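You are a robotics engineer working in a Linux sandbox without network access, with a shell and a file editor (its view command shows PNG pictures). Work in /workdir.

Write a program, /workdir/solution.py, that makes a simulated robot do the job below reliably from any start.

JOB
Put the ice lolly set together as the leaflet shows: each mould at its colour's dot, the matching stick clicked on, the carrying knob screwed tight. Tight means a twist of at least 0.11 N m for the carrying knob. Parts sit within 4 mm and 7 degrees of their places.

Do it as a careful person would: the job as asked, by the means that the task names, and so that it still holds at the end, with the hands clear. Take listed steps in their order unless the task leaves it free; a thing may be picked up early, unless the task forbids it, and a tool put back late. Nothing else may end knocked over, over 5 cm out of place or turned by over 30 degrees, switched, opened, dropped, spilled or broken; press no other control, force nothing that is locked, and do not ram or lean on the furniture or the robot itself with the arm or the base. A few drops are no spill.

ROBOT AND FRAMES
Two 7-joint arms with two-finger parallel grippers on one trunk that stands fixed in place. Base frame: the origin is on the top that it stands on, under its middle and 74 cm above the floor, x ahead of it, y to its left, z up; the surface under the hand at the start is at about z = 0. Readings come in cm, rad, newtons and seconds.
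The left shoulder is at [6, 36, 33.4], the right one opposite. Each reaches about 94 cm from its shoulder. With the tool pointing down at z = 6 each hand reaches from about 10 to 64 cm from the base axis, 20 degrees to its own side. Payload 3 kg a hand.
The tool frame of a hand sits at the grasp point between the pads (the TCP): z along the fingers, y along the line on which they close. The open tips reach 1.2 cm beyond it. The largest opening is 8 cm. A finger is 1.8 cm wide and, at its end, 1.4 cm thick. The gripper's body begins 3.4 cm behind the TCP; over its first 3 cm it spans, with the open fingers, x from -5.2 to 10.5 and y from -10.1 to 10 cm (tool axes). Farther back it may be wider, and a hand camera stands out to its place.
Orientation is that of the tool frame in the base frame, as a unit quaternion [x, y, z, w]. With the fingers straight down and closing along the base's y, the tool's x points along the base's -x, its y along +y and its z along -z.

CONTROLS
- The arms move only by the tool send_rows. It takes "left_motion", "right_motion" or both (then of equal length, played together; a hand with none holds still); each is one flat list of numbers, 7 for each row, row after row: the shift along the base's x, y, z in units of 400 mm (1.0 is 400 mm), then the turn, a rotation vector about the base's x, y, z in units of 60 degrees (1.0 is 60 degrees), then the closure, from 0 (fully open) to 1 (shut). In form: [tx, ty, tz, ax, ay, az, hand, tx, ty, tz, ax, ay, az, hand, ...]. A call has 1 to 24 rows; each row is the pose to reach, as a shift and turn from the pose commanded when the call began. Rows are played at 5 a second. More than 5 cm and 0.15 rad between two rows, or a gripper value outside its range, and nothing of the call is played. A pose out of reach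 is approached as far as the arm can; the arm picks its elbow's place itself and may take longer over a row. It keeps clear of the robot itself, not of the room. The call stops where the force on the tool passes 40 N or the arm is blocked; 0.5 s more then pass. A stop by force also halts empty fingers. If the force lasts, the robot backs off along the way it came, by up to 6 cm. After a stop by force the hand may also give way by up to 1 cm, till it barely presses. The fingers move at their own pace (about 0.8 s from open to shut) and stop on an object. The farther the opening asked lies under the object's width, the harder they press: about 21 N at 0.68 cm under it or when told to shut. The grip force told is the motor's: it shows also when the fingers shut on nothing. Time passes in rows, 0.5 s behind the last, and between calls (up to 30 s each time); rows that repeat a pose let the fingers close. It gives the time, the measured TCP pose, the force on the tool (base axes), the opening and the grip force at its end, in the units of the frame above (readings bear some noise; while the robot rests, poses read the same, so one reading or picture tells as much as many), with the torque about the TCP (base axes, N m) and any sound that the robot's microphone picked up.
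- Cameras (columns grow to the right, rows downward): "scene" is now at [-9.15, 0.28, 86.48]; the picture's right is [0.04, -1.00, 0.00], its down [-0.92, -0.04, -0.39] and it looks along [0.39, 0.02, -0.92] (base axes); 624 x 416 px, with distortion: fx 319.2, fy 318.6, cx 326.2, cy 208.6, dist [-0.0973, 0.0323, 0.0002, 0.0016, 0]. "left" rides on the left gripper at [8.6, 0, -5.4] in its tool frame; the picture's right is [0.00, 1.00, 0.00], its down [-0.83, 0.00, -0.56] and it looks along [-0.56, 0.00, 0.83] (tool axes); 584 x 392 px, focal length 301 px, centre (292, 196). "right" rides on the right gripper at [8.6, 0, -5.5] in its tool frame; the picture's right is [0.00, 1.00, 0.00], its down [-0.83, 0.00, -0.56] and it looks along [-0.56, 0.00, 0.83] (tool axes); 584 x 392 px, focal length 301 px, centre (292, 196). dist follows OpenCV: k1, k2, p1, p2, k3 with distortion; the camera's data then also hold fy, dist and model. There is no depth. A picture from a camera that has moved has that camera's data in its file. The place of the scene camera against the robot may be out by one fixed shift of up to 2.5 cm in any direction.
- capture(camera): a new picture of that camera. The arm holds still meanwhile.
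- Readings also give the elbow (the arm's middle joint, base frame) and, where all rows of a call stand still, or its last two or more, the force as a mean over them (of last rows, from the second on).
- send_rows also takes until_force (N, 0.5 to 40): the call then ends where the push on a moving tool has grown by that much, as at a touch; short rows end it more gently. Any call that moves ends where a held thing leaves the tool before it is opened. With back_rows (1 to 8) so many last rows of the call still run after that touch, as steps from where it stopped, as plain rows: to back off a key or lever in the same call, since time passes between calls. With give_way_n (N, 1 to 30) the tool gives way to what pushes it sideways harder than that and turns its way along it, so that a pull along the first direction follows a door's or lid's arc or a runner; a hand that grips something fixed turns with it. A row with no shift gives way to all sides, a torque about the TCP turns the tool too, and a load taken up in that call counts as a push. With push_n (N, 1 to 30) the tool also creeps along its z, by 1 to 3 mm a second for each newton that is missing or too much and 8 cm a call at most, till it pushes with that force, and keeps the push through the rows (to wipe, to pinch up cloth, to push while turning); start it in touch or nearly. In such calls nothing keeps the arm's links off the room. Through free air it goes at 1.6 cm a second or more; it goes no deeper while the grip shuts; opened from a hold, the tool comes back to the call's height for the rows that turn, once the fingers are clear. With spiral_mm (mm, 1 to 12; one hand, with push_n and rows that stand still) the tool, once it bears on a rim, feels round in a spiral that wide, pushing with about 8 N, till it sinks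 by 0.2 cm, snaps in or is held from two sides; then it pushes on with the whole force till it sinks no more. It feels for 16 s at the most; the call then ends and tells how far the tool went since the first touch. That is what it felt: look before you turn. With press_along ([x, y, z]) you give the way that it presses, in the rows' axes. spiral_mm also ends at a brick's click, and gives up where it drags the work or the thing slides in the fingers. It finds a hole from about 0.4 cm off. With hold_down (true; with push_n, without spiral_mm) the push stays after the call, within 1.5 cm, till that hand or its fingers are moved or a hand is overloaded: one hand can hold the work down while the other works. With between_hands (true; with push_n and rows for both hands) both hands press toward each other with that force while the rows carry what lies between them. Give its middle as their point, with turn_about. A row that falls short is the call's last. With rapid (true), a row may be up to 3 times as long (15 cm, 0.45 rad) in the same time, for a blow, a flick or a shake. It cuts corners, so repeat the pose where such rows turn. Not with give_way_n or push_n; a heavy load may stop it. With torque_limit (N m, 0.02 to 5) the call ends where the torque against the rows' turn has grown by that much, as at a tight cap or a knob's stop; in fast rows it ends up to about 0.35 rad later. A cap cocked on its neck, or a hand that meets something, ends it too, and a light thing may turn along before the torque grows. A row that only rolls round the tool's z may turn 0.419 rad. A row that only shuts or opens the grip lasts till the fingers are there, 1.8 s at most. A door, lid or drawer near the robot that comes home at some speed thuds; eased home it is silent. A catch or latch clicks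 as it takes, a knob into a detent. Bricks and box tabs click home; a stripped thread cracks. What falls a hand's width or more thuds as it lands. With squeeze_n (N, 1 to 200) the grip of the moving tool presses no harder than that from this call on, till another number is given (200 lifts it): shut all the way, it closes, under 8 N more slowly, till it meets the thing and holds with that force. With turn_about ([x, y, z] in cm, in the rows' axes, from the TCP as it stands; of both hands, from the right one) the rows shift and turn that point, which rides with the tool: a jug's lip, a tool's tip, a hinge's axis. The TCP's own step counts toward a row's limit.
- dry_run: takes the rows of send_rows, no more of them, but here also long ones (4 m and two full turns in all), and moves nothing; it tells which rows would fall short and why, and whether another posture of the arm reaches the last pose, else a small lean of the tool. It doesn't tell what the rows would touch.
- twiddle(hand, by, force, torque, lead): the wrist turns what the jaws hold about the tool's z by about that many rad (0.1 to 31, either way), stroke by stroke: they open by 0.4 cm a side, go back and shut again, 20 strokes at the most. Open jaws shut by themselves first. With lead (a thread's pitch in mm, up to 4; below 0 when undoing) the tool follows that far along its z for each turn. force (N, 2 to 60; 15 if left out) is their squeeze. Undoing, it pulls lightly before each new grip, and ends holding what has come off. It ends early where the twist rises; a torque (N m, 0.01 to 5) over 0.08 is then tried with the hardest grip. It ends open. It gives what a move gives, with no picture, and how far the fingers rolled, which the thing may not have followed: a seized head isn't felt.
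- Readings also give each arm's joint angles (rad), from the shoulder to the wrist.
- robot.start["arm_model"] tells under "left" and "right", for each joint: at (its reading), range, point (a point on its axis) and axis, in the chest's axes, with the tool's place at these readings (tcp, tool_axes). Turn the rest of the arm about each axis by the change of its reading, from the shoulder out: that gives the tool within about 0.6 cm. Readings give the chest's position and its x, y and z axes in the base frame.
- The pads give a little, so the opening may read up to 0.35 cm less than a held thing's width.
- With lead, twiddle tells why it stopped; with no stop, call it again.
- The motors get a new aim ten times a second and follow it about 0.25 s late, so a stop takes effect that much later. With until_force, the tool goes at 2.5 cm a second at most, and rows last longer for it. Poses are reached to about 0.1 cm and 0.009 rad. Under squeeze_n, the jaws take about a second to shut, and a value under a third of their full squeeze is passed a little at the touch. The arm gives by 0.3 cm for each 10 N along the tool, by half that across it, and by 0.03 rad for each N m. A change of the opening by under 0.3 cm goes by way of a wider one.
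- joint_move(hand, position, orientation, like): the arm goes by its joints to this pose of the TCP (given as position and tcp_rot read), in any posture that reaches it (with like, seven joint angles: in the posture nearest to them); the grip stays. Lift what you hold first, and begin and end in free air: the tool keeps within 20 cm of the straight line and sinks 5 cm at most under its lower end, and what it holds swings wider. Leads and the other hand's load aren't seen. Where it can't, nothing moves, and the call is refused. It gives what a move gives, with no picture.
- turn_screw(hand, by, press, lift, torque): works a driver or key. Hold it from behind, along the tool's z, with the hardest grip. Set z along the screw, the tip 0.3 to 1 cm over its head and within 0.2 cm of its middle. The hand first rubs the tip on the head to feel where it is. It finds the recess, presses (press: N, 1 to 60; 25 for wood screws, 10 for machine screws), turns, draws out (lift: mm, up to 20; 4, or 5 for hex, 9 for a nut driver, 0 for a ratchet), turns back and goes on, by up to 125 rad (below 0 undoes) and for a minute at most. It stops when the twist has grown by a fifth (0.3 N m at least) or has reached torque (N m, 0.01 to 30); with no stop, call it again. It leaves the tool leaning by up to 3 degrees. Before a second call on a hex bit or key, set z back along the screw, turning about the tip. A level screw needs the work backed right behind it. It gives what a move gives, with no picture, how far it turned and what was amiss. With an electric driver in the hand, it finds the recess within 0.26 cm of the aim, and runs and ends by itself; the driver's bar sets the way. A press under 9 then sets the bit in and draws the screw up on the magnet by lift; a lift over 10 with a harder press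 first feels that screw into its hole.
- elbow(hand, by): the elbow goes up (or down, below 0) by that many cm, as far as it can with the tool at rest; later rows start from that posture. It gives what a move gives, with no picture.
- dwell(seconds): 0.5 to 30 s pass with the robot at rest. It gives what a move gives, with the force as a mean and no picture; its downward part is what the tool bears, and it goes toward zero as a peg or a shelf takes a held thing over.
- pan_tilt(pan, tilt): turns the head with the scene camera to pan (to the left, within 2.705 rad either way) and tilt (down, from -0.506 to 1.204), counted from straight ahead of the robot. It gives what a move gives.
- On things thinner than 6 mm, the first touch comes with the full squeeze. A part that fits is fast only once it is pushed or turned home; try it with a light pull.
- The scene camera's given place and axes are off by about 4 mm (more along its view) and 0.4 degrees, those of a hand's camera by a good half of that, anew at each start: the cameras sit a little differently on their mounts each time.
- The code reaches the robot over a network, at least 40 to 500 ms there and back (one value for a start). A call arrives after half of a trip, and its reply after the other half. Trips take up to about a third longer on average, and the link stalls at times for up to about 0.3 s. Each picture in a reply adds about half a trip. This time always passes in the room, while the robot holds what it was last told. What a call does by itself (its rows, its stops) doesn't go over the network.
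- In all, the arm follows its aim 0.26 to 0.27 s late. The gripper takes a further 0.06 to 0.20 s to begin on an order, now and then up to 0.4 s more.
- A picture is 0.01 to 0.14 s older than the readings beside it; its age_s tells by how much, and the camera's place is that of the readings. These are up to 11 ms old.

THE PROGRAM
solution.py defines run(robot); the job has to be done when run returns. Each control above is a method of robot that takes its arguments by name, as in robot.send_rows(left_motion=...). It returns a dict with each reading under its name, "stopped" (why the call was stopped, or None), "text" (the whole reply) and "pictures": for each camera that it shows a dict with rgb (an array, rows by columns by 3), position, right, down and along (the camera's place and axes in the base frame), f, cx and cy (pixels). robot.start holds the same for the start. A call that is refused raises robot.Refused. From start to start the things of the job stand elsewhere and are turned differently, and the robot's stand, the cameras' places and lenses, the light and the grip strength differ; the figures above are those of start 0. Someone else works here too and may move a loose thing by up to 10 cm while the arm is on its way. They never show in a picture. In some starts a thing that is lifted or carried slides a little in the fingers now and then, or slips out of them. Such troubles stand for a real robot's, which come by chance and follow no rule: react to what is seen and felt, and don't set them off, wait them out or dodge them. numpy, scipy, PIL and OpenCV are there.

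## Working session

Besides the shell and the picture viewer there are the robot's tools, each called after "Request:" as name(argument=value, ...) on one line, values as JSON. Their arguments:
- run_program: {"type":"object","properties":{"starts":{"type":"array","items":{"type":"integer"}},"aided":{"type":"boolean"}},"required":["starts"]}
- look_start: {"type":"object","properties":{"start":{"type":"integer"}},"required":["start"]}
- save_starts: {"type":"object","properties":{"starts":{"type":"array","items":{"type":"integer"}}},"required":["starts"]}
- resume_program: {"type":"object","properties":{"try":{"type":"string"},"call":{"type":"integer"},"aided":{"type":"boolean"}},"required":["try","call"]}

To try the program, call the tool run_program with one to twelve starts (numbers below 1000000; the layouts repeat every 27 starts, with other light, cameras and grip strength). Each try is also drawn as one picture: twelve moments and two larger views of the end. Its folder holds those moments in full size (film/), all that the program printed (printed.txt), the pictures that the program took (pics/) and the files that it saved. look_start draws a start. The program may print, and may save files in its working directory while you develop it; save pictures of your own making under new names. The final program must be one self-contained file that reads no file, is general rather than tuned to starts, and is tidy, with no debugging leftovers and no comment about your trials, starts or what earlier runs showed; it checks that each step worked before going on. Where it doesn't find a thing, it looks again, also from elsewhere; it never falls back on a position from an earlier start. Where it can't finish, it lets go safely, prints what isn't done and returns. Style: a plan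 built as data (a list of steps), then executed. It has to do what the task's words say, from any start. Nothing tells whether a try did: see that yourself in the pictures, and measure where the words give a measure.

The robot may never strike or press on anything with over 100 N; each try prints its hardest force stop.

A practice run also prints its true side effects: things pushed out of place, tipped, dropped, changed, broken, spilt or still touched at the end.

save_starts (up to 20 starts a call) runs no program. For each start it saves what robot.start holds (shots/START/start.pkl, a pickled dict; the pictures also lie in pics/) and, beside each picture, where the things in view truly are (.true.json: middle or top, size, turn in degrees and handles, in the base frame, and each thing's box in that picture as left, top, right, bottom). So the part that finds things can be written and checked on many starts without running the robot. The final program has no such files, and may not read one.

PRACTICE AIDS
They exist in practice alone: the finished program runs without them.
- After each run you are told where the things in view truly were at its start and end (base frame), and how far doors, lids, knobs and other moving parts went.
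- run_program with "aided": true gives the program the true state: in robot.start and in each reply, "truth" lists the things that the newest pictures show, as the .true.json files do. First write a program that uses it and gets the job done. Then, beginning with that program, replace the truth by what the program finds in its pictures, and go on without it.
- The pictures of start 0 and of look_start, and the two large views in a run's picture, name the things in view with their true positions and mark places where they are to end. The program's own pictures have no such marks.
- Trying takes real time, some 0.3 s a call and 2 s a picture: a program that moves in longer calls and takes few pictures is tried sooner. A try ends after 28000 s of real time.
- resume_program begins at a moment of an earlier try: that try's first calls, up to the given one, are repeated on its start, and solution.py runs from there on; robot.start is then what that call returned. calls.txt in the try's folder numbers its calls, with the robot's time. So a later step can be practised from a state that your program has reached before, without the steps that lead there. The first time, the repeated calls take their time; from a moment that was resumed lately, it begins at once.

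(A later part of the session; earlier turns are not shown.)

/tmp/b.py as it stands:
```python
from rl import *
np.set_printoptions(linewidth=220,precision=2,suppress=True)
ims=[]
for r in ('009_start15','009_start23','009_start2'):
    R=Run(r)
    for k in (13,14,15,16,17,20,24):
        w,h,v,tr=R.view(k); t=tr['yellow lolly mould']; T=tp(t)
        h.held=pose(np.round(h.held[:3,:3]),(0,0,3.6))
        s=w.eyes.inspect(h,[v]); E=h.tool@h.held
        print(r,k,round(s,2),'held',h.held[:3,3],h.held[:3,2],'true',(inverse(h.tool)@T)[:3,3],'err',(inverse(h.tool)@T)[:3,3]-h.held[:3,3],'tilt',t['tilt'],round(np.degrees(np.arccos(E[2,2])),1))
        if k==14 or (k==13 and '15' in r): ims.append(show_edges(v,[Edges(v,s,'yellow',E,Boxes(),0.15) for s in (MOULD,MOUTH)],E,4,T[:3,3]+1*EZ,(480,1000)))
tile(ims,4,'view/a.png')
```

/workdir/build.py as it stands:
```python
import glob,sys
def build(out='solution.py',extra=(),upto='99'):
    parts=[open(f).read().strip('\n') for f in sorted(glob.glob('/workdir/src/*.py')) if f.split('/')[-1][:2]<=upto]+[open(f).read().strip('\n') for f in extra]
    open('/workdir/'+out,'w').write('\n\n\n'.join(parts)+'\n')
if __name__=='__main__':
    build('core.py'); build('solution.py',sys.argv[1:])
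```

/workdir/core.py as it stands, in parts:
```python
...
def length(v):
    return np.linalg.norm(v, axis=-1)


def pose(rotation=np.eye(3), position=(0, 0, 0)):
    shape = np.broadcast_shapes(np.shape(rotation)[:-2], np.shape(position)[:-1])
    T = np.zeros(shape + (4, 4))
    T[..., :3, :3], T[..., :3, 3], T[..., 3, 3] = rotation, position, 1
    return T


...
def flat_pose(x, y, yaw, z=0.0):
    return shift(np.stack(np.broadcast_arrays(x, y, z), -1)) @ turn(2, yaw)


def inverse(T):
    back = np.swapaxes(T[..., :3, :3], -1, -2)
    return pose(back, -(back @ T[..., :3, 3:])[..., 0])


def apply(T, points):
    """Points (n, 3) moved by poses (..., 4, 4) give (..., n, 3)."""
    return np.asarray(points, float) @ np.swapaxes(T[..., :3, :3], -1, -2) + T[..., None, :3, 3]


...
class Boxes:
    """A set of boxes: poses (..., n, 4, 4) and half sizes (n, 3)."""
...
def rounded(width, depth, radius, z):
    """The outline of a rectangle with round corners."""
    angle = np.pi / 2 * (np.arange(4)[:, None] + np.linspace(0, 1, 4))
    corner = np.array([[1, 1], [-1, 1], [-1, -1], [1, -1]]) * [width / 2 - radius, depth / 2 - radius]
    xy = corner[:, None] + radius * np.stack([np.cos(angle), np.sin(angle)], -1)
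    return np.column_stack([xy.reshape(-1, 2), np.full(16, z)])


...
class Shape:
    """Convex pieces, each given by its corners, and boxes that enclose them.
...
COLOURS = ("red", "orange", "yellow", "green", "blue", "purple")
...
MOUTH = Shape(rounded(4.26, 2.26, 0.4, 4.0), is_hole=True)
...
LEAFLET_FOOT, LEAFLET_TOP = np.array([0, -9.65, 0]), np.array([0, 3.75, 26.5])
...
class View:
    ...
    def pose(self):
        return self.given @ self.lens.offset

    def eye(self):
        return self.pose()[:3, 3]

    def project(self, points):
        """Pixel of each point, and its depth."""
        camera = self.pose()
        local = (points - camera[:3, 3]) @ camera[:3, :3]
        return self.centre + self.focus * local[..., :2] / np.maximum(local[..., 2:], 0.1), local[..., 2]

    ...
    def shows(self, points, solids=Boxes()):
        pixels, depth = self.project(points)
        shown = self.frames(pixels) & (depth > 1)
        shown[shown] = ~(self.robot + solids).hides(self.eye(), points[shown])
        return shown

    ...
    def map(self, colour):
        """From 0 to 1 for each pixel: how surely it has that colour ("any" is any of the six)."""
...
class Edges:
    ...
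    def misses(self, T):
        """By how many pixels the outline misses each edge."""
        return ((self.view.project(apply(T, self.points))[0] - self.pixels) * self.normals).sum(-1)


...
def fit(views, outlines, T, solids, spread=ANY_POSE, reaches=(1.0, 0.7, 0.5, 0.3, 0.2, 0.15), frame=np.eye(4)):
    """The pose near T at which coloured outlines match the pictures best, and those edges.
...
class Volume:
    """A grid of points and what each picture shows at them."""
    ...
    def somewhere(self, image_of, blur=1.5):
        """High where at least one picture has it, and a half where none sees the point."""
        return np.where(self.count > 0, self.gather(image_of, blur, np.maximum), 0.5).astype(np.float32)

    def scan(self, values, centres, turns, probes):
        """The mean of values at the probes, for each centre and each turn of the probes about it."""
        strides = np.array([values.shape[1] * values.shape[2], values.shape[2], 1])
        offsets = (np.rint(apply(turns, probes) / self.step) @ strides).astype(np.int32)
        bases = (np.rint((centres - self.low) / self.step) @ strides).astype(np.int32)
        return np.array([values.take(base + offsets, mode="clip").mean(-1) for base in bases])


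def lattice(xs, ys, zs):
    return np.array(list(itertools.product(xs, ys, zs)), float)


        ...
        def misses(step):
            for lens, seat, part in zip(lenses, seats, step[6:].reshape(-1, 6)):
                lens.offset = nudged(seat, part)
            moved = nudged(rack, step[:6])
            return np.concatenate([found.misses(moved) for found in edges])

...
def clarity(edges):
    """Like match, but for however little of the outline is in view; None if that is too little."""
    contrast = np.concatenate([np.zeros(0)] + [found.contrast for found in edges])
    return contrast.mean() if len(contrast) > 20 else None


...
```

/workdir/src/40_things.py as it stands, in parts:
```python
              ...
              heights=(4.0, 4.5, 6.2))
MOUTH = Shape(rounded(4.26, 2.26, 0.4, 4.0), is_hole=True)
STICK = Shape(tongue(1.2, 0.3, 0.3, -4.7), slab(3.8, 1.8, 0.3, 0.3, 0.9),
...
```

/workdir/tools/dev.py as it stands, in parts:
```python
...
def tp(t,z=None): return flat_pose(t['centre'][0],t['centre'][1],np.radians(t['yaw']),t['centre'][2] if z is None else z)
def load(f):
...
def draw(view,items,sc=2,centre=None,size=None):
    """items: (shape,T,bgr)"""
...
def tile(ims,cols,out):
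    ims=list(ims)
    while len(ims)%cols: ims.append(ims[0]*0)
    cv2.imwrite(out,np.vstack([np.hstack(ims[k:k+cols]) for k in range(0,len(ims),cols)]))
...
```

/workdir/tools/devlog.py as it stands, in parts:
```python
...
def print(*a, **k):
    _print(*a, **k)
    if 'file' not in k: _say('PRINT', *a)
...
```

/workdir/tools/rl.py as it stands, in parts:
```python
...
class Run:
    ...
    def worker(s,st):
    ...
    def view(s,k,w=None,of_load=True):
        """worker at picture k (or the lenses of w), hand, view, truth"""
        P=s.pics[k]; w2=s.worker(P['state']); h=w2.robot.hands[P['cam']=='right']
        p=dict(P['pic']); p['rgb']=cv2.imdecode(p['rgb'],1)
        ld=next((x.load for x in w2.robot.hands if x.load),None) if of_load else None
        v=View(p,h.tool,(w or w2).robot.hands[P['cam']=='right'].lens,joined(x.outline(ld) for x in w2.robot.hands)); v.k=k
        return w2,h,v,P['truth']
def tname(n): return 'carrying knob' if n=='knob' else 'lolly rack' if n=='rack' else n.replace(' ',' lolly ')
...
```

View /workdir/view/a.png

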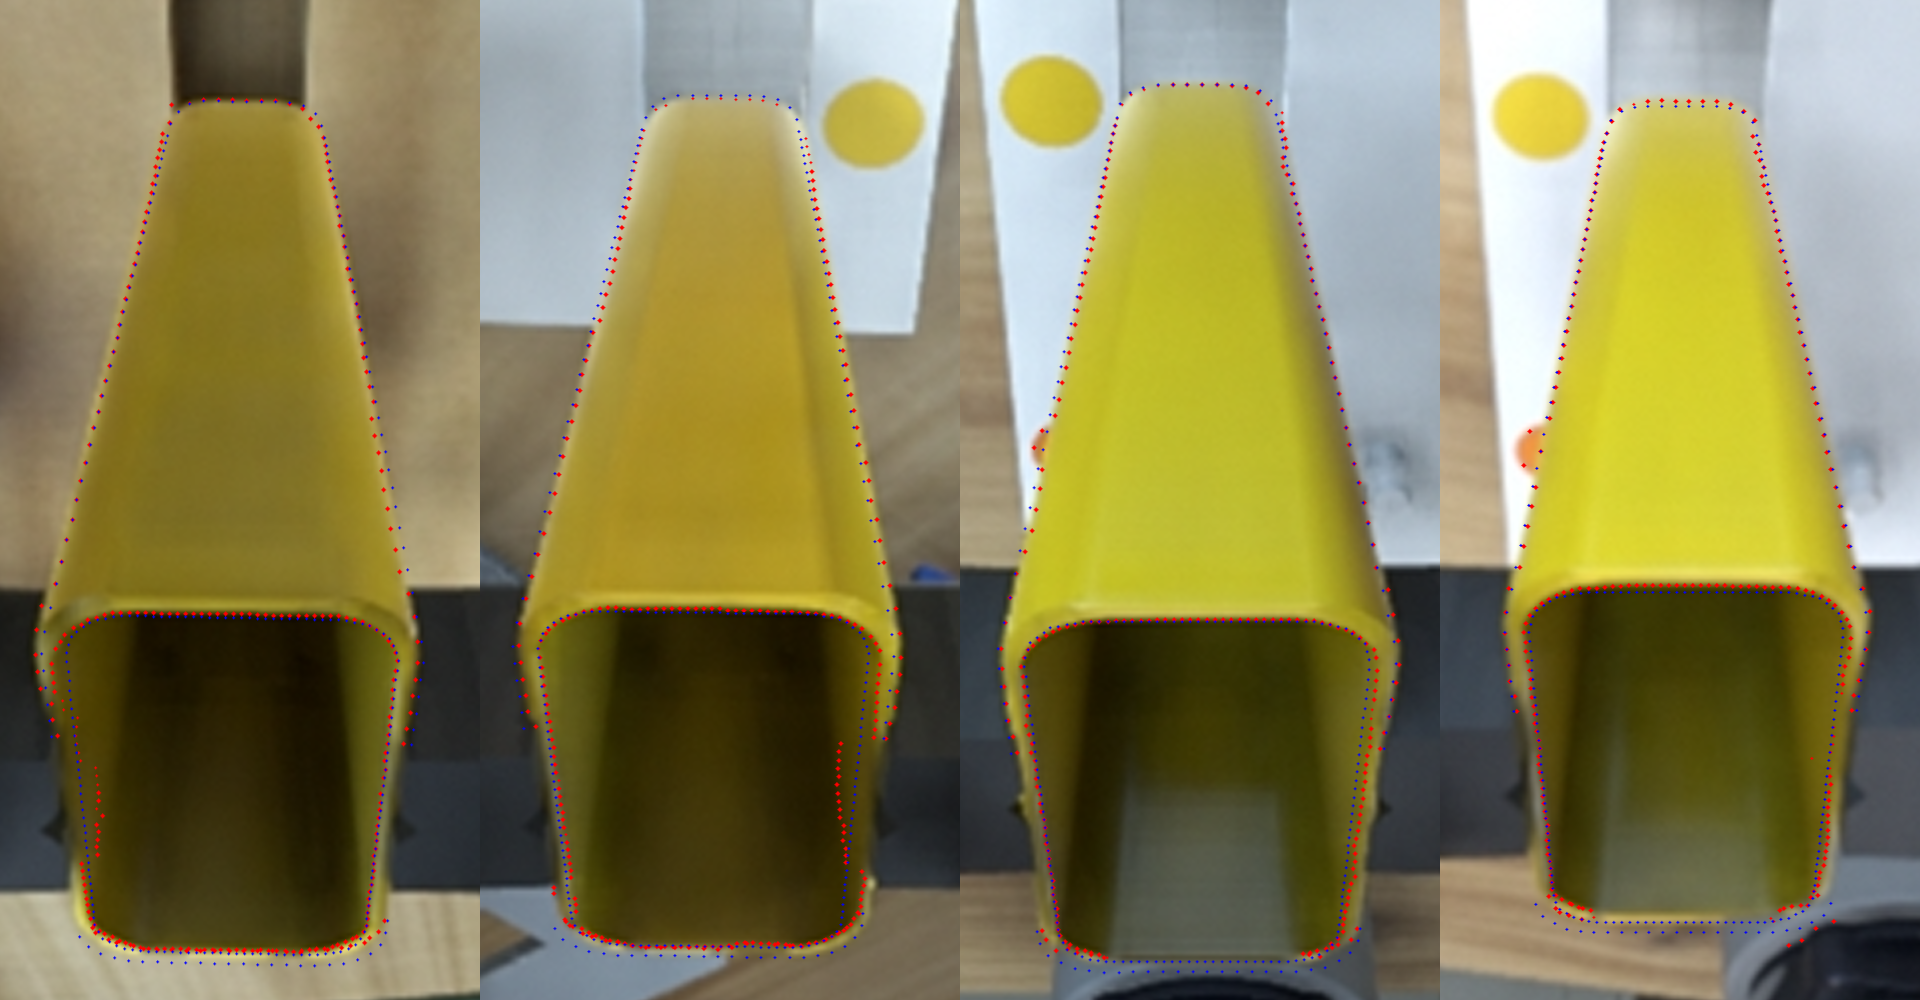

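```bash
cd /workdir && grep -n "" runs/009_start23/dev.txt | cut -c1-200 | sed -n 88,125p; cat > /tmp/a.py <<'EOF'
from rl import *
R=Run('009_start23'); ims=[]
for k in (22,23,24,25):
    w,h,v,tr=R.view(k); ims.append(draw(v,[],1))
tile(ims,2,'view/a.png')
EOF
./py /tmp/a.py
```

```text
88:[73 152s]   pic 19 right
89:[73 152s] inspect yellow mould 0.7 held [-0.46 -0.05  3.27] z[ 0.1   0.01 -1.  ] ERR [-0.47  0.1   0.16] tilt 0/6 yaw 1 (2.1s)
90:[74 159s]    joint_move right [31.27 -0.26 15.79] o 2.5 F [0.2, 0.5, 0.7] Tz 0.01    dq 0.19
91:[75 159s]   pic 20 right
92:[75 159s] inspect yellow mould 0.6 held [ 0.16 -0.07  3.35] z[-0.01  0.02 -1.  ] ERR [-0.24 -0.08  0.07] tilt 6/6 yaw 1 (2.1s)
93:[75 159s] find_seat [31.33 -0.3   4.5 ] ERR [-0.06 -0.01 -0.  ] tilt 0/0 yaw 0 (0.1s)
94:[76 163s]    send_rows right [31.52 -0.29 15.84] o 2.5 F [-0.3, -0.7, 0.1] Tz 0.0    
95:[77 165s]    send_rows right [31.48 -0.25 13.18] o 2.5 F [0.3, -0.9, -0.4] Tz 0.02 {'until_force': 3.5}   
96:[78 169s]    send_rows right [31.39 -0.24  7.97] o 2.5 F [0.3, 0.2, 1.7] Tz 0.01 {'until_force': 5} stopped in row 19 (right hand): the force on the tool changed by as much as was asked; the comman
97:[79 170s]    send_rows right [31.48 -0.26  7.99] o 3.9 F [0.5, 0.2, 0.6] Tz -0.03    
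98:[80 172s]    send_rows right [31.34 -0.36 13.05] o 3.9 F [0.6, -0.1, 0.8] Tz 0.04    
99:[81 172s]   pic 21 right
100:[81 172s] sits_right yellow mould True off [-0.09  0.07  0.19] ERR [-0.26 -0.03  0.19] tilt 1/1 yaw 1 (0.1s)
101:[81 172s] pick orange mould right z4.1 w2.5 p15 s0.5 k0 q[ 1.05  0.94  0.26  1.27 -0.29  0.7  -2.98] (1.3s)
102:[82 174s]    send_rows right [31.34 -0.35 13.04] o 3.9 F [0.2, -0.2, 0.4] Tz -0.01    
103:[83 181s]    joint_move right [31.79 39.83 12.8 ] o 3.9 F [1.0, -0.3, -0.2] Tz -0.01    dq 0.04
104:[84 181s]   pic 22 right
105:[84 181s] refit orange mould 0.97 moved [ 0.07  0.08  0.22  0.01 -0.01 -0.01] ERR [-0.08  0.19  0.17] tilt 2/0 yaw 0 (0.1s)
106:[85 182s]    send_rows right [31.88 39.9  13.17] o 3.9 F [0.1, -0.9, 0.6] Tz 0.01    
107:[86 185s]    send_rows right [32.15 41.14  8.44] o 3.9 F [0.7, -0.2, -0.1] Tz -0.02 {'until_force': 3.5}   
108:[87 186s]    send_rows right [32.15 41.14  8.43] o 2.52 F [0.2, -0.7, 0.3] Tz 0.01    
109:[88 187s]    send_rows right [32.14 41.16  8.61] o 2.52 F [0.4, -0.8, 0.5] Tz -0.02 {'until_force': 10}   
110:[89 189s]    send_rows right [32.19 41.13 12.31] o 2.52 F [-0.9, 0.1, 0.5] Tz 0.02 {'until_force': 10}   
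111:[90 192s]    send_rows right [32.28 41.01 16.25] o 2.52 F [-0.3, 0.6, 2.0] Tz 0.0 {'until_force': 10}   
112:[91 192s]   pic 23 right
113:[91 192s] inspect orange mould 0.64 held [-1.04  0.08  4.21] z[ 0.28 -0.02 -0.96] ERR [-0.07  0.07  0.12] tilt 1/1 yaw 1 (2.6s)
114:[92 198s]    joint_move right [46.54 11.91 42.93] o 2.52 F [0.3, 1.4, -0.1] Tz 0.01    dq 0.04
115:[93 200s]    joint_move right [23.94 -0.18 16.77] o 2.51 F [0.1, -0.6, -0.1] Tz -0.05    dq 0.01
116:[94 200s]   pic 24 right
117:[94 200s] inspect orange mould 0.55 held [-1.56 -0.1   4.29] z[ 0.3   0.   -0.95] ERR [-0.65  0.1  -0.38] tilt 2/4 yaw 1 (2.4s)
118:[94 200s] find_seat [24.21 -0.08  4.5 ] ERR [ 0.02  0.02 -0.  ] tilt 0/0 yaw 0 (0.1s)
119:[95 203s]    send_rows right [24.41 -0.22 17.14] o 2.51 F [0.6, -0.6, 0.8] Tz -0.02    
120:[96 205s]    send_rows right [24.45 -0.21 14.23] o 2.51 F [1.2, 0.3, -0.3] Tz 0.01 {'until_force': 3.5}   
121:[97 207s]    send_rows right [24.44 -0.15 13.16] o 2.51 F [-0.5, 0.3, 2.7] Tz -0.01 {'until_force': 5} stopped in row 6 (right hand): the force on the tool changed by as much as was asked; the com
122:[98 209s]    send_rows right [24.33 -0.25 17.  ] o 2.51 F [0.2, 1.1, -0.1] Tz 0.04    
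123:[98 209s] PRINT Trying to set the orange mould at its dot: it did not go into its seat.
124:[99 209s]   pic 25 right
125:[99 209s] inspect orange mould 0.56 held [-1.55 -0.1   4.34] z[ 0.3   0.   -0.96] ERR [-0.62  0.12 -0.41] tilt 0/5 yaw 0 (2.5s)
```

View /workdir/view/a.png

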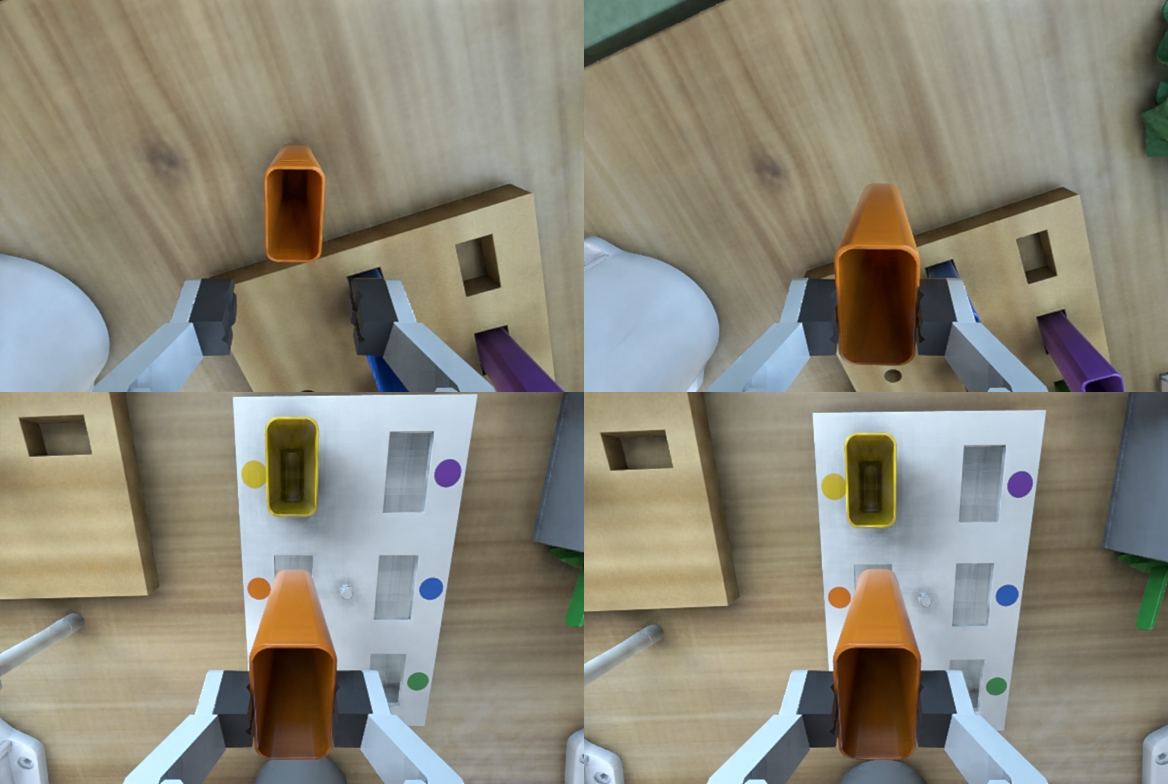

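```bash
cd /workdir && cat > /tmp/c.py <<'EOF'
from rl import *
from scipy.optimize import least_squares
np.set_printoptions(linewidth=220,precision=3,suppress=True)
# mouth size from upright moulds seen within 25cm
for r in ('009_start15','009_start23','009_start2'):
    R=Run(r); out=[]
    for k in range(12,len(R.pics)):
        w,h,v,tr=R.view(k,of_load=False)
        for c in COLOURS:
            t=tr.get(c+' lolly mould')
            if not t or t['tilt']>0 or t['centre'][2]>5: continue
            T=tp(t); 
            if length(v.eye()-T[:3,3])>24 or not v.shows(apply(T,MOUTH.points)).all(): continue
            p=np.array([4.26,2.26,0.4]); 
            for it in range(4):
                sh=Shape(rounded(*p,4.0),is_hole=True)
                T,E=fit([v],[(sh,c)],T,Boxes(),np.array([.3,.3,1e-3,1e-4,1e-4,.05]),(0.25,0.15))
                if not E: break
                e=E[0]; m=e.misses(T); P=e.points; dep=v.project(apply(T,P))[1]
                def res(q):
                    pts=P*[q[0]/p[0],q[1]/p[1],1]+[q[2],q[3],0]
                    return ((v.project(apply(T,pts))[0]-e.pixels)*e.normals).sum(-1)*np.sqrt(e.weights)*((np.abs(P[:,0])<1.6)|(np.abs(P[:,1])<0.6))
                s=least_squares(res,[p[0],p[1],0,0],loss='cauchy',f_scale=0.5); p[:2]=s.x[:2]
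            if E: out.append([*p[:2],length(v.eye()-T[:3,3]),clarity(E) or 0,*(inverse(h.tool)[:3,:3]@(T[:3,3]-t['centre']))]); print(r,k,c,np.array(out[-1]))
EOF
./py /tmp/c.py
```

```text
009_start15 12 red [ 4.152  2.284 21.618  1.     0.01  -0.12   0.   ]
009_start15 12 yellow [ 4.269  2.31  16.522  1.     0.043 -0.111  0.   ]
009_start23 12 red [ 4.214  2.314 21.398  1.     0.085  0.012  0.   ]
009_start23 12 yellow [ 4.268  2.317 16.356  0.999  0.069  0.001  0.   ]
009_start23 12 green [ 4.271  2.306 18.039  1.     0.055 -0.001  0.   ]
009_start23 13 green [ 4.247  2.291 20.758  1.     0.032 -0.012  0.001]
009_start23 22 orange [ 4.276  2.303 17.078  1.     0.008 -0.064  0.003]
009_start23 36 red [ 4.265  2.3   16.749  1.     0.044  0.008  0.012]
009_start23 36 purple [ 4.271  2.3   18.355  1.     0.051 -0.004  0.014]
009_start23 37 green [ 4.296  2.291 20.818  1.     0.035 -0.024  0.01 ]
009_start23 37 purple [ 4.281  2.286 21.851  1.     0.001 -0.032  0.001]
009_start2 12 red [ 4.115  2.285 21.914  1.     0.065 -0.03   0.   ]
009_start2 12 yellow [ 4.267  2.299 16.861  0.991  0.037 -0.03   0.   ]
009_start2 25 yellow [ 4.302  2.28  16.972  0.984 -0.025 -0.01  -0.   ]
009_start2 26 orange [ 4.249  2.288 17.7    1.    -0.001  0.044 -0.   ]
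009_start2 26 blue [ 4.307  2.364 19.222  1.    -0.004 -0.027 -0.001]
009_start2 26 purple [ 4.391  2.391 21.492  0.999 -0.096  0.029 -0.026]
009_start2 27 blue [ 4.276  2.309 22.461  1.     0.015 -0.016  0.004]
009_start2 37 yellow [ 4.257  2.282 21.936  0.977  0.102  0.045  0.045]
009_start2 38 yellow [ 4.296  2.26  20.247  0.996  0.082  0.031  0.027]
009_start2 41 yellow [ 4.271  2.283 21.678  0.97   0.061  0.01   0.026]
```

```bash
cd /workdir && sed -i 's/MOUTH = Shape(rounded(4.26, 2.26, 0.4, 4.0)/MOUTH = Shape(rounded(4.28, 2.3, 0.42, 4.0)/' src/40_things.py && ./py build.py tools/devlog.py && ./py /tmp/b.py 2>/dev/null | cut -c1-150 | head -8; cat > /tmp/a.py <<'EOF'
from rl import *
np.set_printoptions(linewidth=220,precision=2,suppress=True)
R=Run('009_start24'); st=R.events[0][2]; w=R.worker(st)
tr={k:v for P in R.pics for k,v in P['truth'].items()}
for n,p in w.scene.parts.items(): print(n,p.pose[:3,3],round(p.match,2),tr[tname(n)]['centre'],tr[tname(n)]['tilt'])
print(st['table'],st['rack'][:3,3],st['stand'][:3,3],st['leaf'][:3,3],st['heaps'][0][:,:3,3],st['heaps'][1])
print({k:(v['centre'],v['yaw']) for k,v in tr.items() if 'lolly m' not in k and 'lolly st' not in k})
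EOF
./py /tmp/a.py
```

```text
009_start15 13 0.87 held [-0.23  0.03  3.69] [ 0.03 -0.02 -1.  ] true [-0.13  0.06  3.78] err [0.1  0.02 0.09] tilt 1 0.9
009_start15 14 0.77 held [-0.2   0.02  3.67] [ 0.02 -0.01 -1.  ] true [-0.15  0.1   3.72] err [0.05 0.08 0.04] tilt 1 0.5
009_start15 15 0.76 held [-0.23  0.02  3.7 ] [ 0.02 -0.01 -1.  ] true [-0.12  0.01  3.67] err [ 0.1  -0.   -0.03] tilt 3 3.3
009_start15 16 0.81 held [-0.29  0.01  3.71] [ 0.03 -0.02 -1.  ] true [-0.14  0.03  3.67] err [ 0.15  0.02 -0.03] tilt 4 3.7
009_start15 17 0.78 held [-0.27  0.01  3.69] [ 0.03 -0.01 -1.  ] true [-0.16  0.08  3.7 ] err [0.11 0.07 0.  ] tilt 2 1.9
009_start15 20 0.81 held [-0.29  0.02  3.7 ] [ 0.03 -0.02 -1.  ] true [-0.2  -0.    3.63] err [ 0.09 -0.03 -0.07] tilt 4 3.1
009_start15 24 0.81 held [-0.3   0.02  3.7 ] [ 0.03 -0.01 -1.  ] true [-0.15  0.04  3.75] err [0.15 0.02 0.05] tilt 4 3.1
009_start23 13 0.82 held [-0.18  0.04  3.68] [ 0.03 -0.01 -1.  ] true [-0.1  -0.    3.72] err [ 0.07 -0.04  0.04] tilt 1 0.9
red mould [33.94 28.74  4.59] 0.88 [34.0, 28.7, 4.5] 0
orange mould [31.55 48.28  4.  ] 0.86 [31.6, 48.1, 4.0] 0
yellow mould [34.16 20.93  4.58] 0.87 [34.2, 20.9, 4.5] 0
green mould [41.64 21.1   4.59] 0.87 [41.7, 21.1, 4.5] 0
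blue mould [33.79 36.53  4.64] 0.86 [33.8, 36.5, 4.5] 0
purple mould [41.43 28.91  4.62] 0.88 [41.5, 28.9, 4.5] 0Traceback (most recent call last):
  File "/tmp/a.py", line 5, in <module>
    for n,p in w.scene.parts.items(): print(n,p.pose[:3,3],round(p.match,2),tr[tname(n)]['centre'],tr[tname(n)]['tilt'])
                                              ~~~~~~^^^^^^
TypeError: 'NoneType' object is not subscriptable
```

```bash
cd /workdir && cat > /tmp/a.py <<'EOF'
from rl import *
np.set_printoptions(linewidth=220,precision=2,suppress=True)
R=Run('009_start24'); st=R.events[0][2]; w=R.worker(st)
tr={k:v for P in R.pics for k,v in P['truth'].items()}
for n,p in w.scene.parts.items(): print(n,None if p.pose is None else p.pose[:3,3],round(p.match,2),tr[tname(n)]['centre'],tr[tname(n)]['tilt'])
print(st['table'],st['rack'][:3,3],st['stand'][:3,3],st['leaf'][:3,3],st['heaps'][0][:,:3,3],st['heaps'][1])
print({k:(v['centre'],v['yaw']) for k,v in tr.items() if 'lolly m' not in k and 'lolly st' not in k})
ims=[]
for k in range(12):
    _,h,v,t=R.view(k,w); ims.append(draw(v,[(p.shape,p.pose,(0,0,255)) for p in list(w.scene.parts.values())+[w.scene.rack,w.scene.stand,w.scene.leaflet]],1))
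tile(ims,3,'view/a.png')
EOF
./py /tmp/a.py | tail -9;  grep -v "send_rows\|joint_move" runs/009_start24/dev.txt | cut -c1-220 | head -30
```

```text
 [ 62.84 -40.69   4.25]
 [ 58.9   42.47   2.  ]
 [ 58.9   42.47   2.  ]
 [ 58.9   42.47   4.25]] [[6.26 3.29 2.  ]
 [2.58 7.98 2.  ]
 [4.56 5.82 4.25]
 [5.14 2.9  2.  ]
 [2.12 7.04 2.  ]
 [3.75 5.13 4.25]]
[12 21s]   pic 0 left
[14 24s]   pic 1 left
[16 27s]   pic 2 left
[18 30s]   pic 3 left
[24 46s]   pic 4 right
[26 48s]   pic 5 right
[28 52s]   pic 6 right
[30 54s]   pic 7 right
[34 92s]   pic 8 left
[39 100s]   pic 9 left
[45 111s]   pic 10 right
[48 115s]   pic 11 right
[48 115s] survey redm:0.88 oram:0.86 yelm:0.87 grem:0.87 blum:0.86 purm:0.88 reds:0.00 oras:0.64 yels:0.41 gres:0.87 blus:0.00 purs:0.80 knok:0.00 (44.9s)
[48 115s] PRINT Trying to set the yellow mould at its dot: no grip that an arm can reach.
[48 115s] PRINT Trying to set the yellow mould at its dot: no grip that an arm can reach.
[48 115s] PRINT Trying to set the yellow mould at its dot: no grip that an arm can reach.
[48 115s] PRINT Trying to set the yellow mould at its dot: no grip that an arm can reach.
[48 115s] PRINT Trying to set the yellow mould at its dot: no grip that an arm can reach.
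[48 115s] PRINT Trying to set the yellow mould at its dot: no grip that an arm can reach.
[48 115s] PRINT Trying to set the yellow mould at its dot: no grip that an arm can reach.
[48 115s] PRINT Trying to set the yellow mould at its dot: no grip that an arm can reach.
[48 115s] PRINT Not done: set the yellow mould at its dot; set the orange mould at its dot; set the red mould at its dot; set the purple mould at its dot; set the blue mould at its dot; set the green mould at its dot; clTraceback (most recent call last):
  File "/tmp/a.py", line 7, in <module>
    print({k:(v['centre'],v['yaw']) for k,v in tr.items() if 'lolly m' not in k and 'lolly st' not in k})
                          ~^^^^^^^
KeyError: 'yaw'
```

View /workdir/view/a.png

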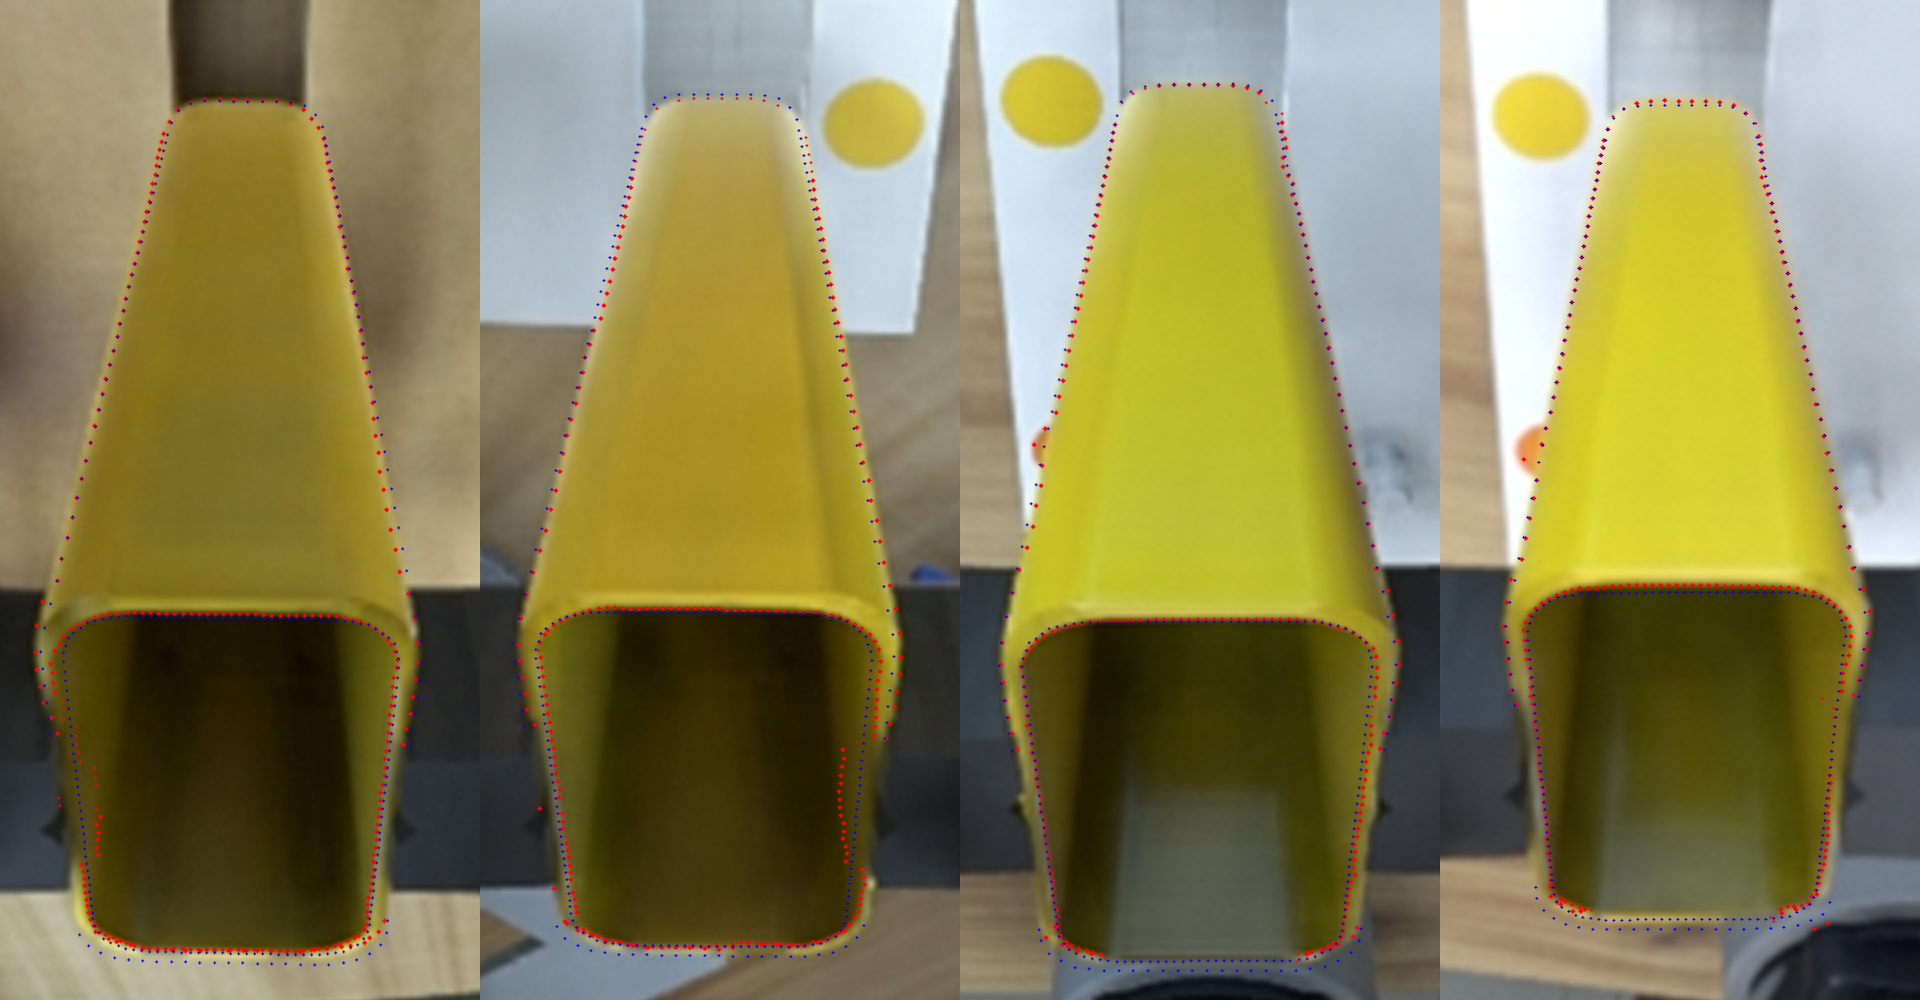

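```bash
cd /workdir && sed -i "s/(v\['centre'\],v\['yaw'\])/(v.get('centre'),v.get('yaw'))/" /tmp/a.py && ./py /tmp/a.py | tail -19 | cut -c1-600
```

```text
red stick None 0.0 [51.2, -40.6, 2.5] 63
orange stick [ 32.79 -39.78   5.81] 0.64 [32.8, -39.8, 5.9] 0
yellow stick [ 51.99 -26.5    1.6 ] 0.41 [52.0, -26.4, 1.9] 106
green stick [ 30.72 -24.33   5.85] 0.87 [30.7, -24.4, 5.9] 0
blue stick None 0.0 [45.5, -23.2, 1.9] 106
purple stick [ 31.77 -32.07   5.88] 0.8 [31.8, -32.1, 5.9] 0
knob None 0.0 [21.7, 28.0, 5.2] 0
(np.float32(73.75), np.float32(-60.25), np.float32(62.25)) [34.97 -4.97 -0.  ] [60.32 -8.55 -0.  ] [ 39.47 -21.62  -0.  ] [[ 62.84 -40.69   2.  ]
 [ 62.84 -40.69   2.  ]
 [ 62.84 -40.69   4.25]
 [ 58.9   42.47   2.  ]
 [ 58.9   42.47   2.  ]
 [ 58.9   42.47   4.25]] [[6.26 3.29 2.  ]
 [2.58 7.98 2.  ]
 [4.56 5.82 4.25]
 [5.14 2.9  2.  ]
 [2.12 7.04 2.  ]
 [3.75 5.13 4.25]]
{'lolly rack': ([35.0, -5.0, 3.2], 25.0), 'carrying knob': ([21.7, 28.0, 5.2], -23.0), 'green t-shirt': ([61.1, 41.7, 3.2], None), 'mould block': ([34.0, 28.7, 1.1], -89.0), 'lolly leaflet': ([61.6, 0.4, 13.3], -91.0), 'orange t-shirt': ([61.7, -40.3, 3.5], None), 'drying stand': ([35.7, -31.6, 3.4], -82.0), 'second window sash': ([85.3, 13.4, 75.0], None)}
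```

View /workdir/view/a.png

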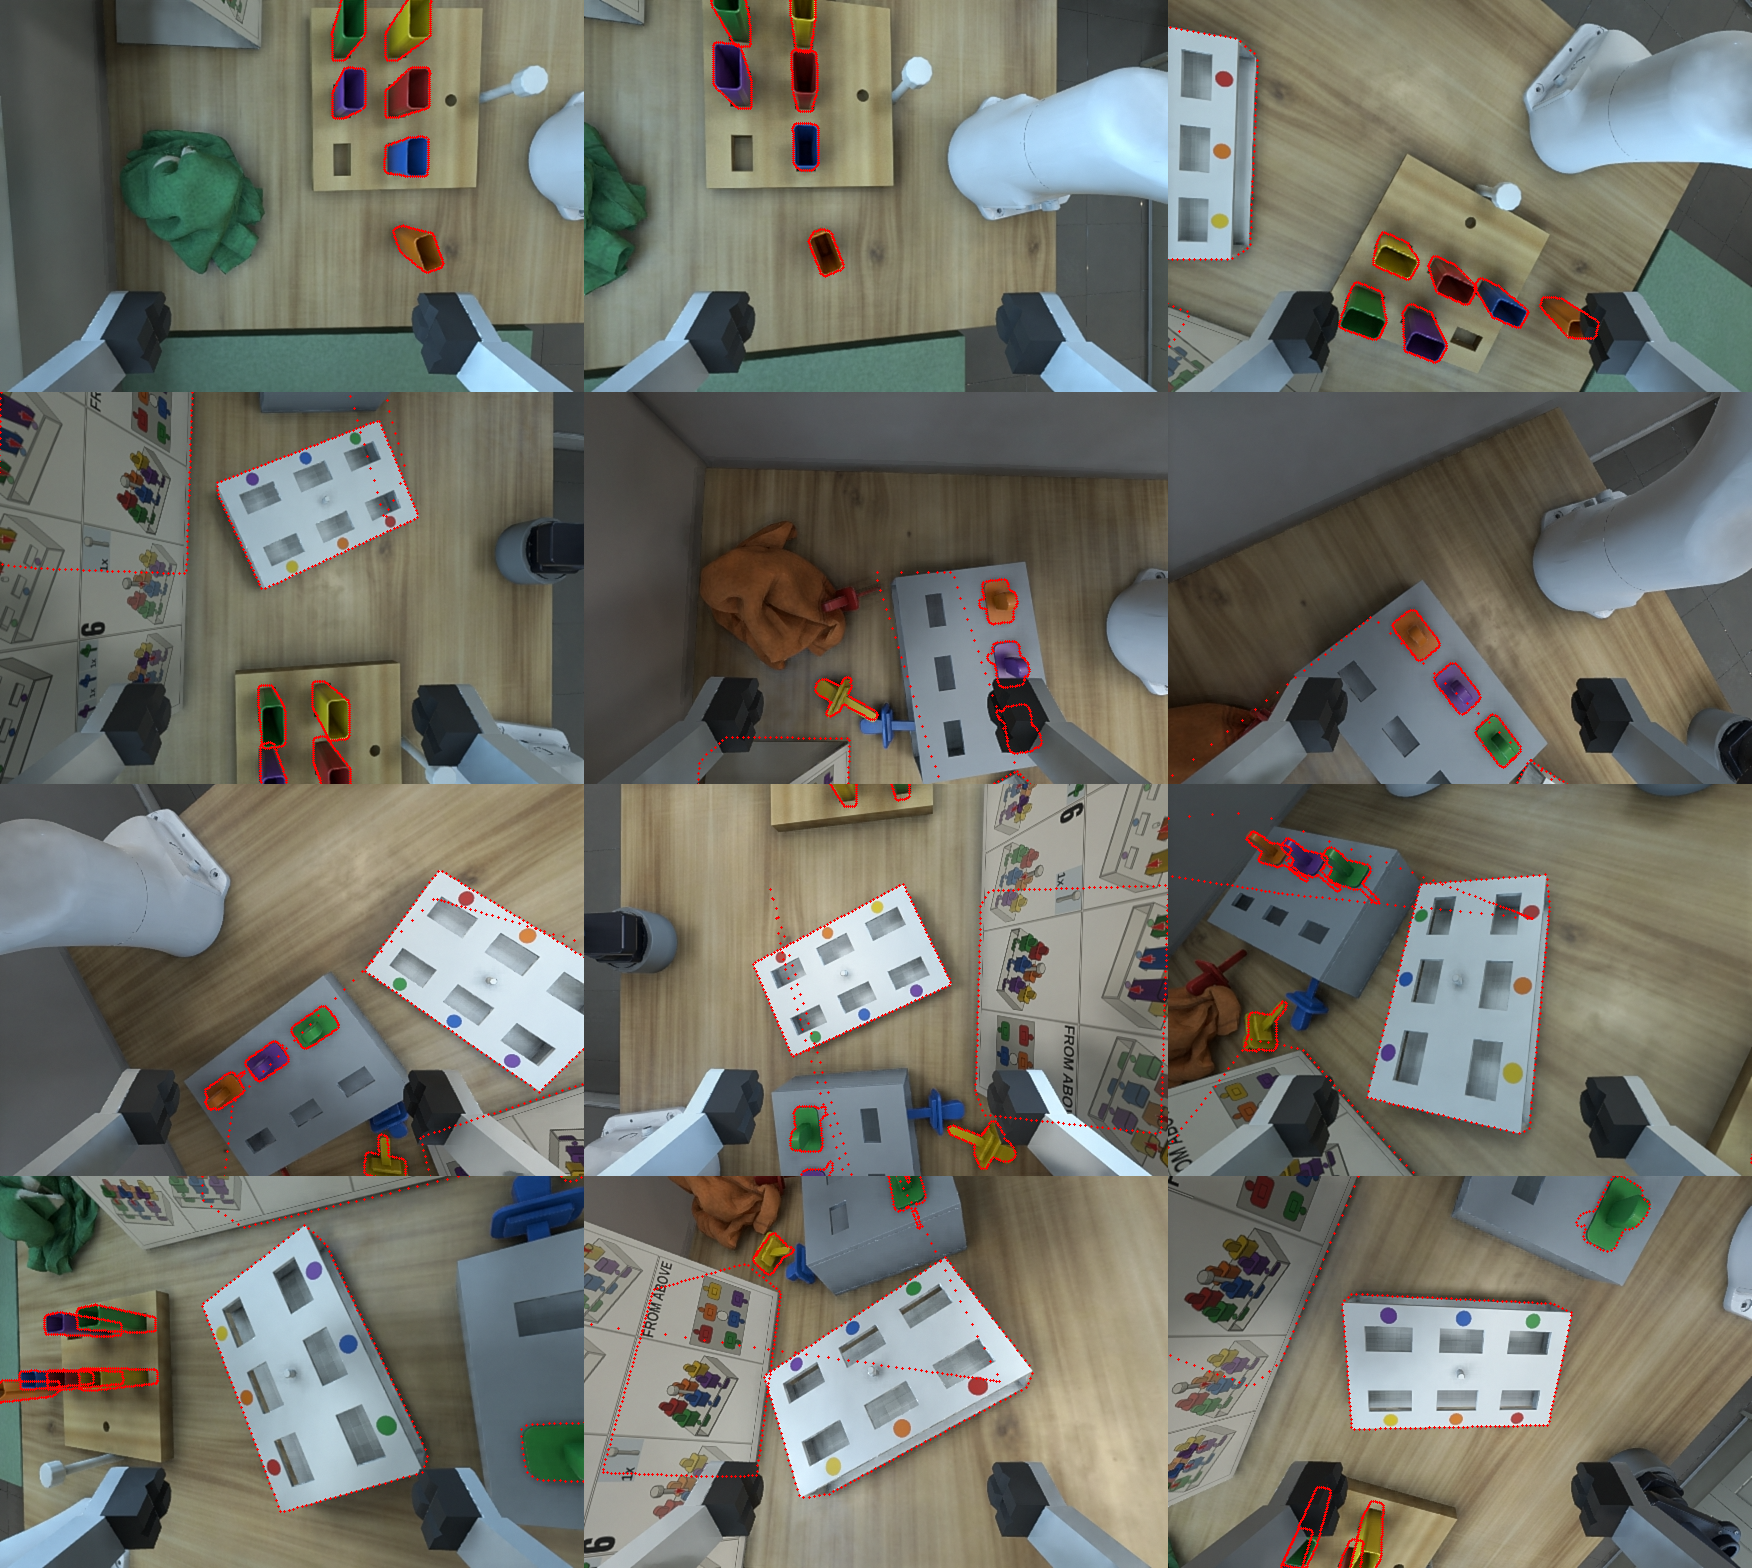

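```bash
cd /workdir && cat > /tmp/a.py <<'EOF'
from rl import *
import json
np.set_printoptions(linewidth=220,precision=2,suppress=True)
P=[]
for s in range(27):
    t={x['name']:x for x in (lambda j: j if isinstance(j,list) else j.get('things',j))(json.load(open(f'shots/{s}/pics/000_scene.true.json')))}
    P.append([*t['lolly leaflet']['centre'][:2],t['lolly leaflet']['yaw'],*t['drying stand']['centre'][:2],t['drying stand']['yaw'],*t['lolly rack']['centre'][:2],*t['mould block']['centre'][:2]])
P=np.array(P); print(P.min(0),P.max(0))
R=Run('009_start24'); st=R.events[0][2]; w=R.worker(st)
V=[R.view(k,w)[2] for k in range(8)]
volume = Volume(V, (-5, -80, 0), (85, 80, 20), 1.0)
solid = 1 - volume.somewhere(lambda view: view.map("wood"))
other = volume.somewhere(lambda view: 1 - view.map("paper"))
slope = LEAFLET_TOP - LEAFLET_FOOT
face = np.array([LEAFLET_FOOT + up * slope + [x, 0, 0] for up in (0.04, 0.12, 0.3, 0.6) for x in np.linspace(-19.8, 19.8, 9)])
before = lattice(np.linspace(-19, 19, 9), [LEAFLET_FOOT[1] - 1.5], [0])
beside = np.array([LEAFLET_FOOT + up * slope + [x, 0, 0] for up in (0.02, 0.1, 0.2, 0.3) for x in (-22.4, 22.4)])
for T in (flat_pose(61.6,0.4,np.radians(-91)),st['leaf']):
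    f=lambda val,pts: np.array([volume.scan(val,T[None,:3,3],pose(T[:3,:3])[None],p[None])[0,0] for p in pts])
    print(f(solid,face).reshape(4,-1),f(1-other,face).reshape(4,-1),f(other,before),f(other,beside),sep='\n')
tile([np.hstack([v.rgb[...,::-1]*v.lens.gains[::-1],255*np.dstack([v.map('wood'),v.map('paper'),v.map('any')])]).clip(0,255).astype(np.uint8)[::2,::2] for v in V],2,'view/a.png')
EOF
./py /tmp/a.py
```

```text
Traceback (most recent call last):
  File "/tmp/a.py", line 7, in <module>
    P.append([*t['lolly leaflet']['centre'][:2],t['lolly leaflet']['yaw'],*t['drying stand']['centre'][:2],t['drying stand']['yaw'],*t['lolly rack']['centre'][:2],*t['mould block']['centre'][:2]])
                                                                           ~^^^^^^^^^^^^^^^^
KeyError: 'drying stand'
```

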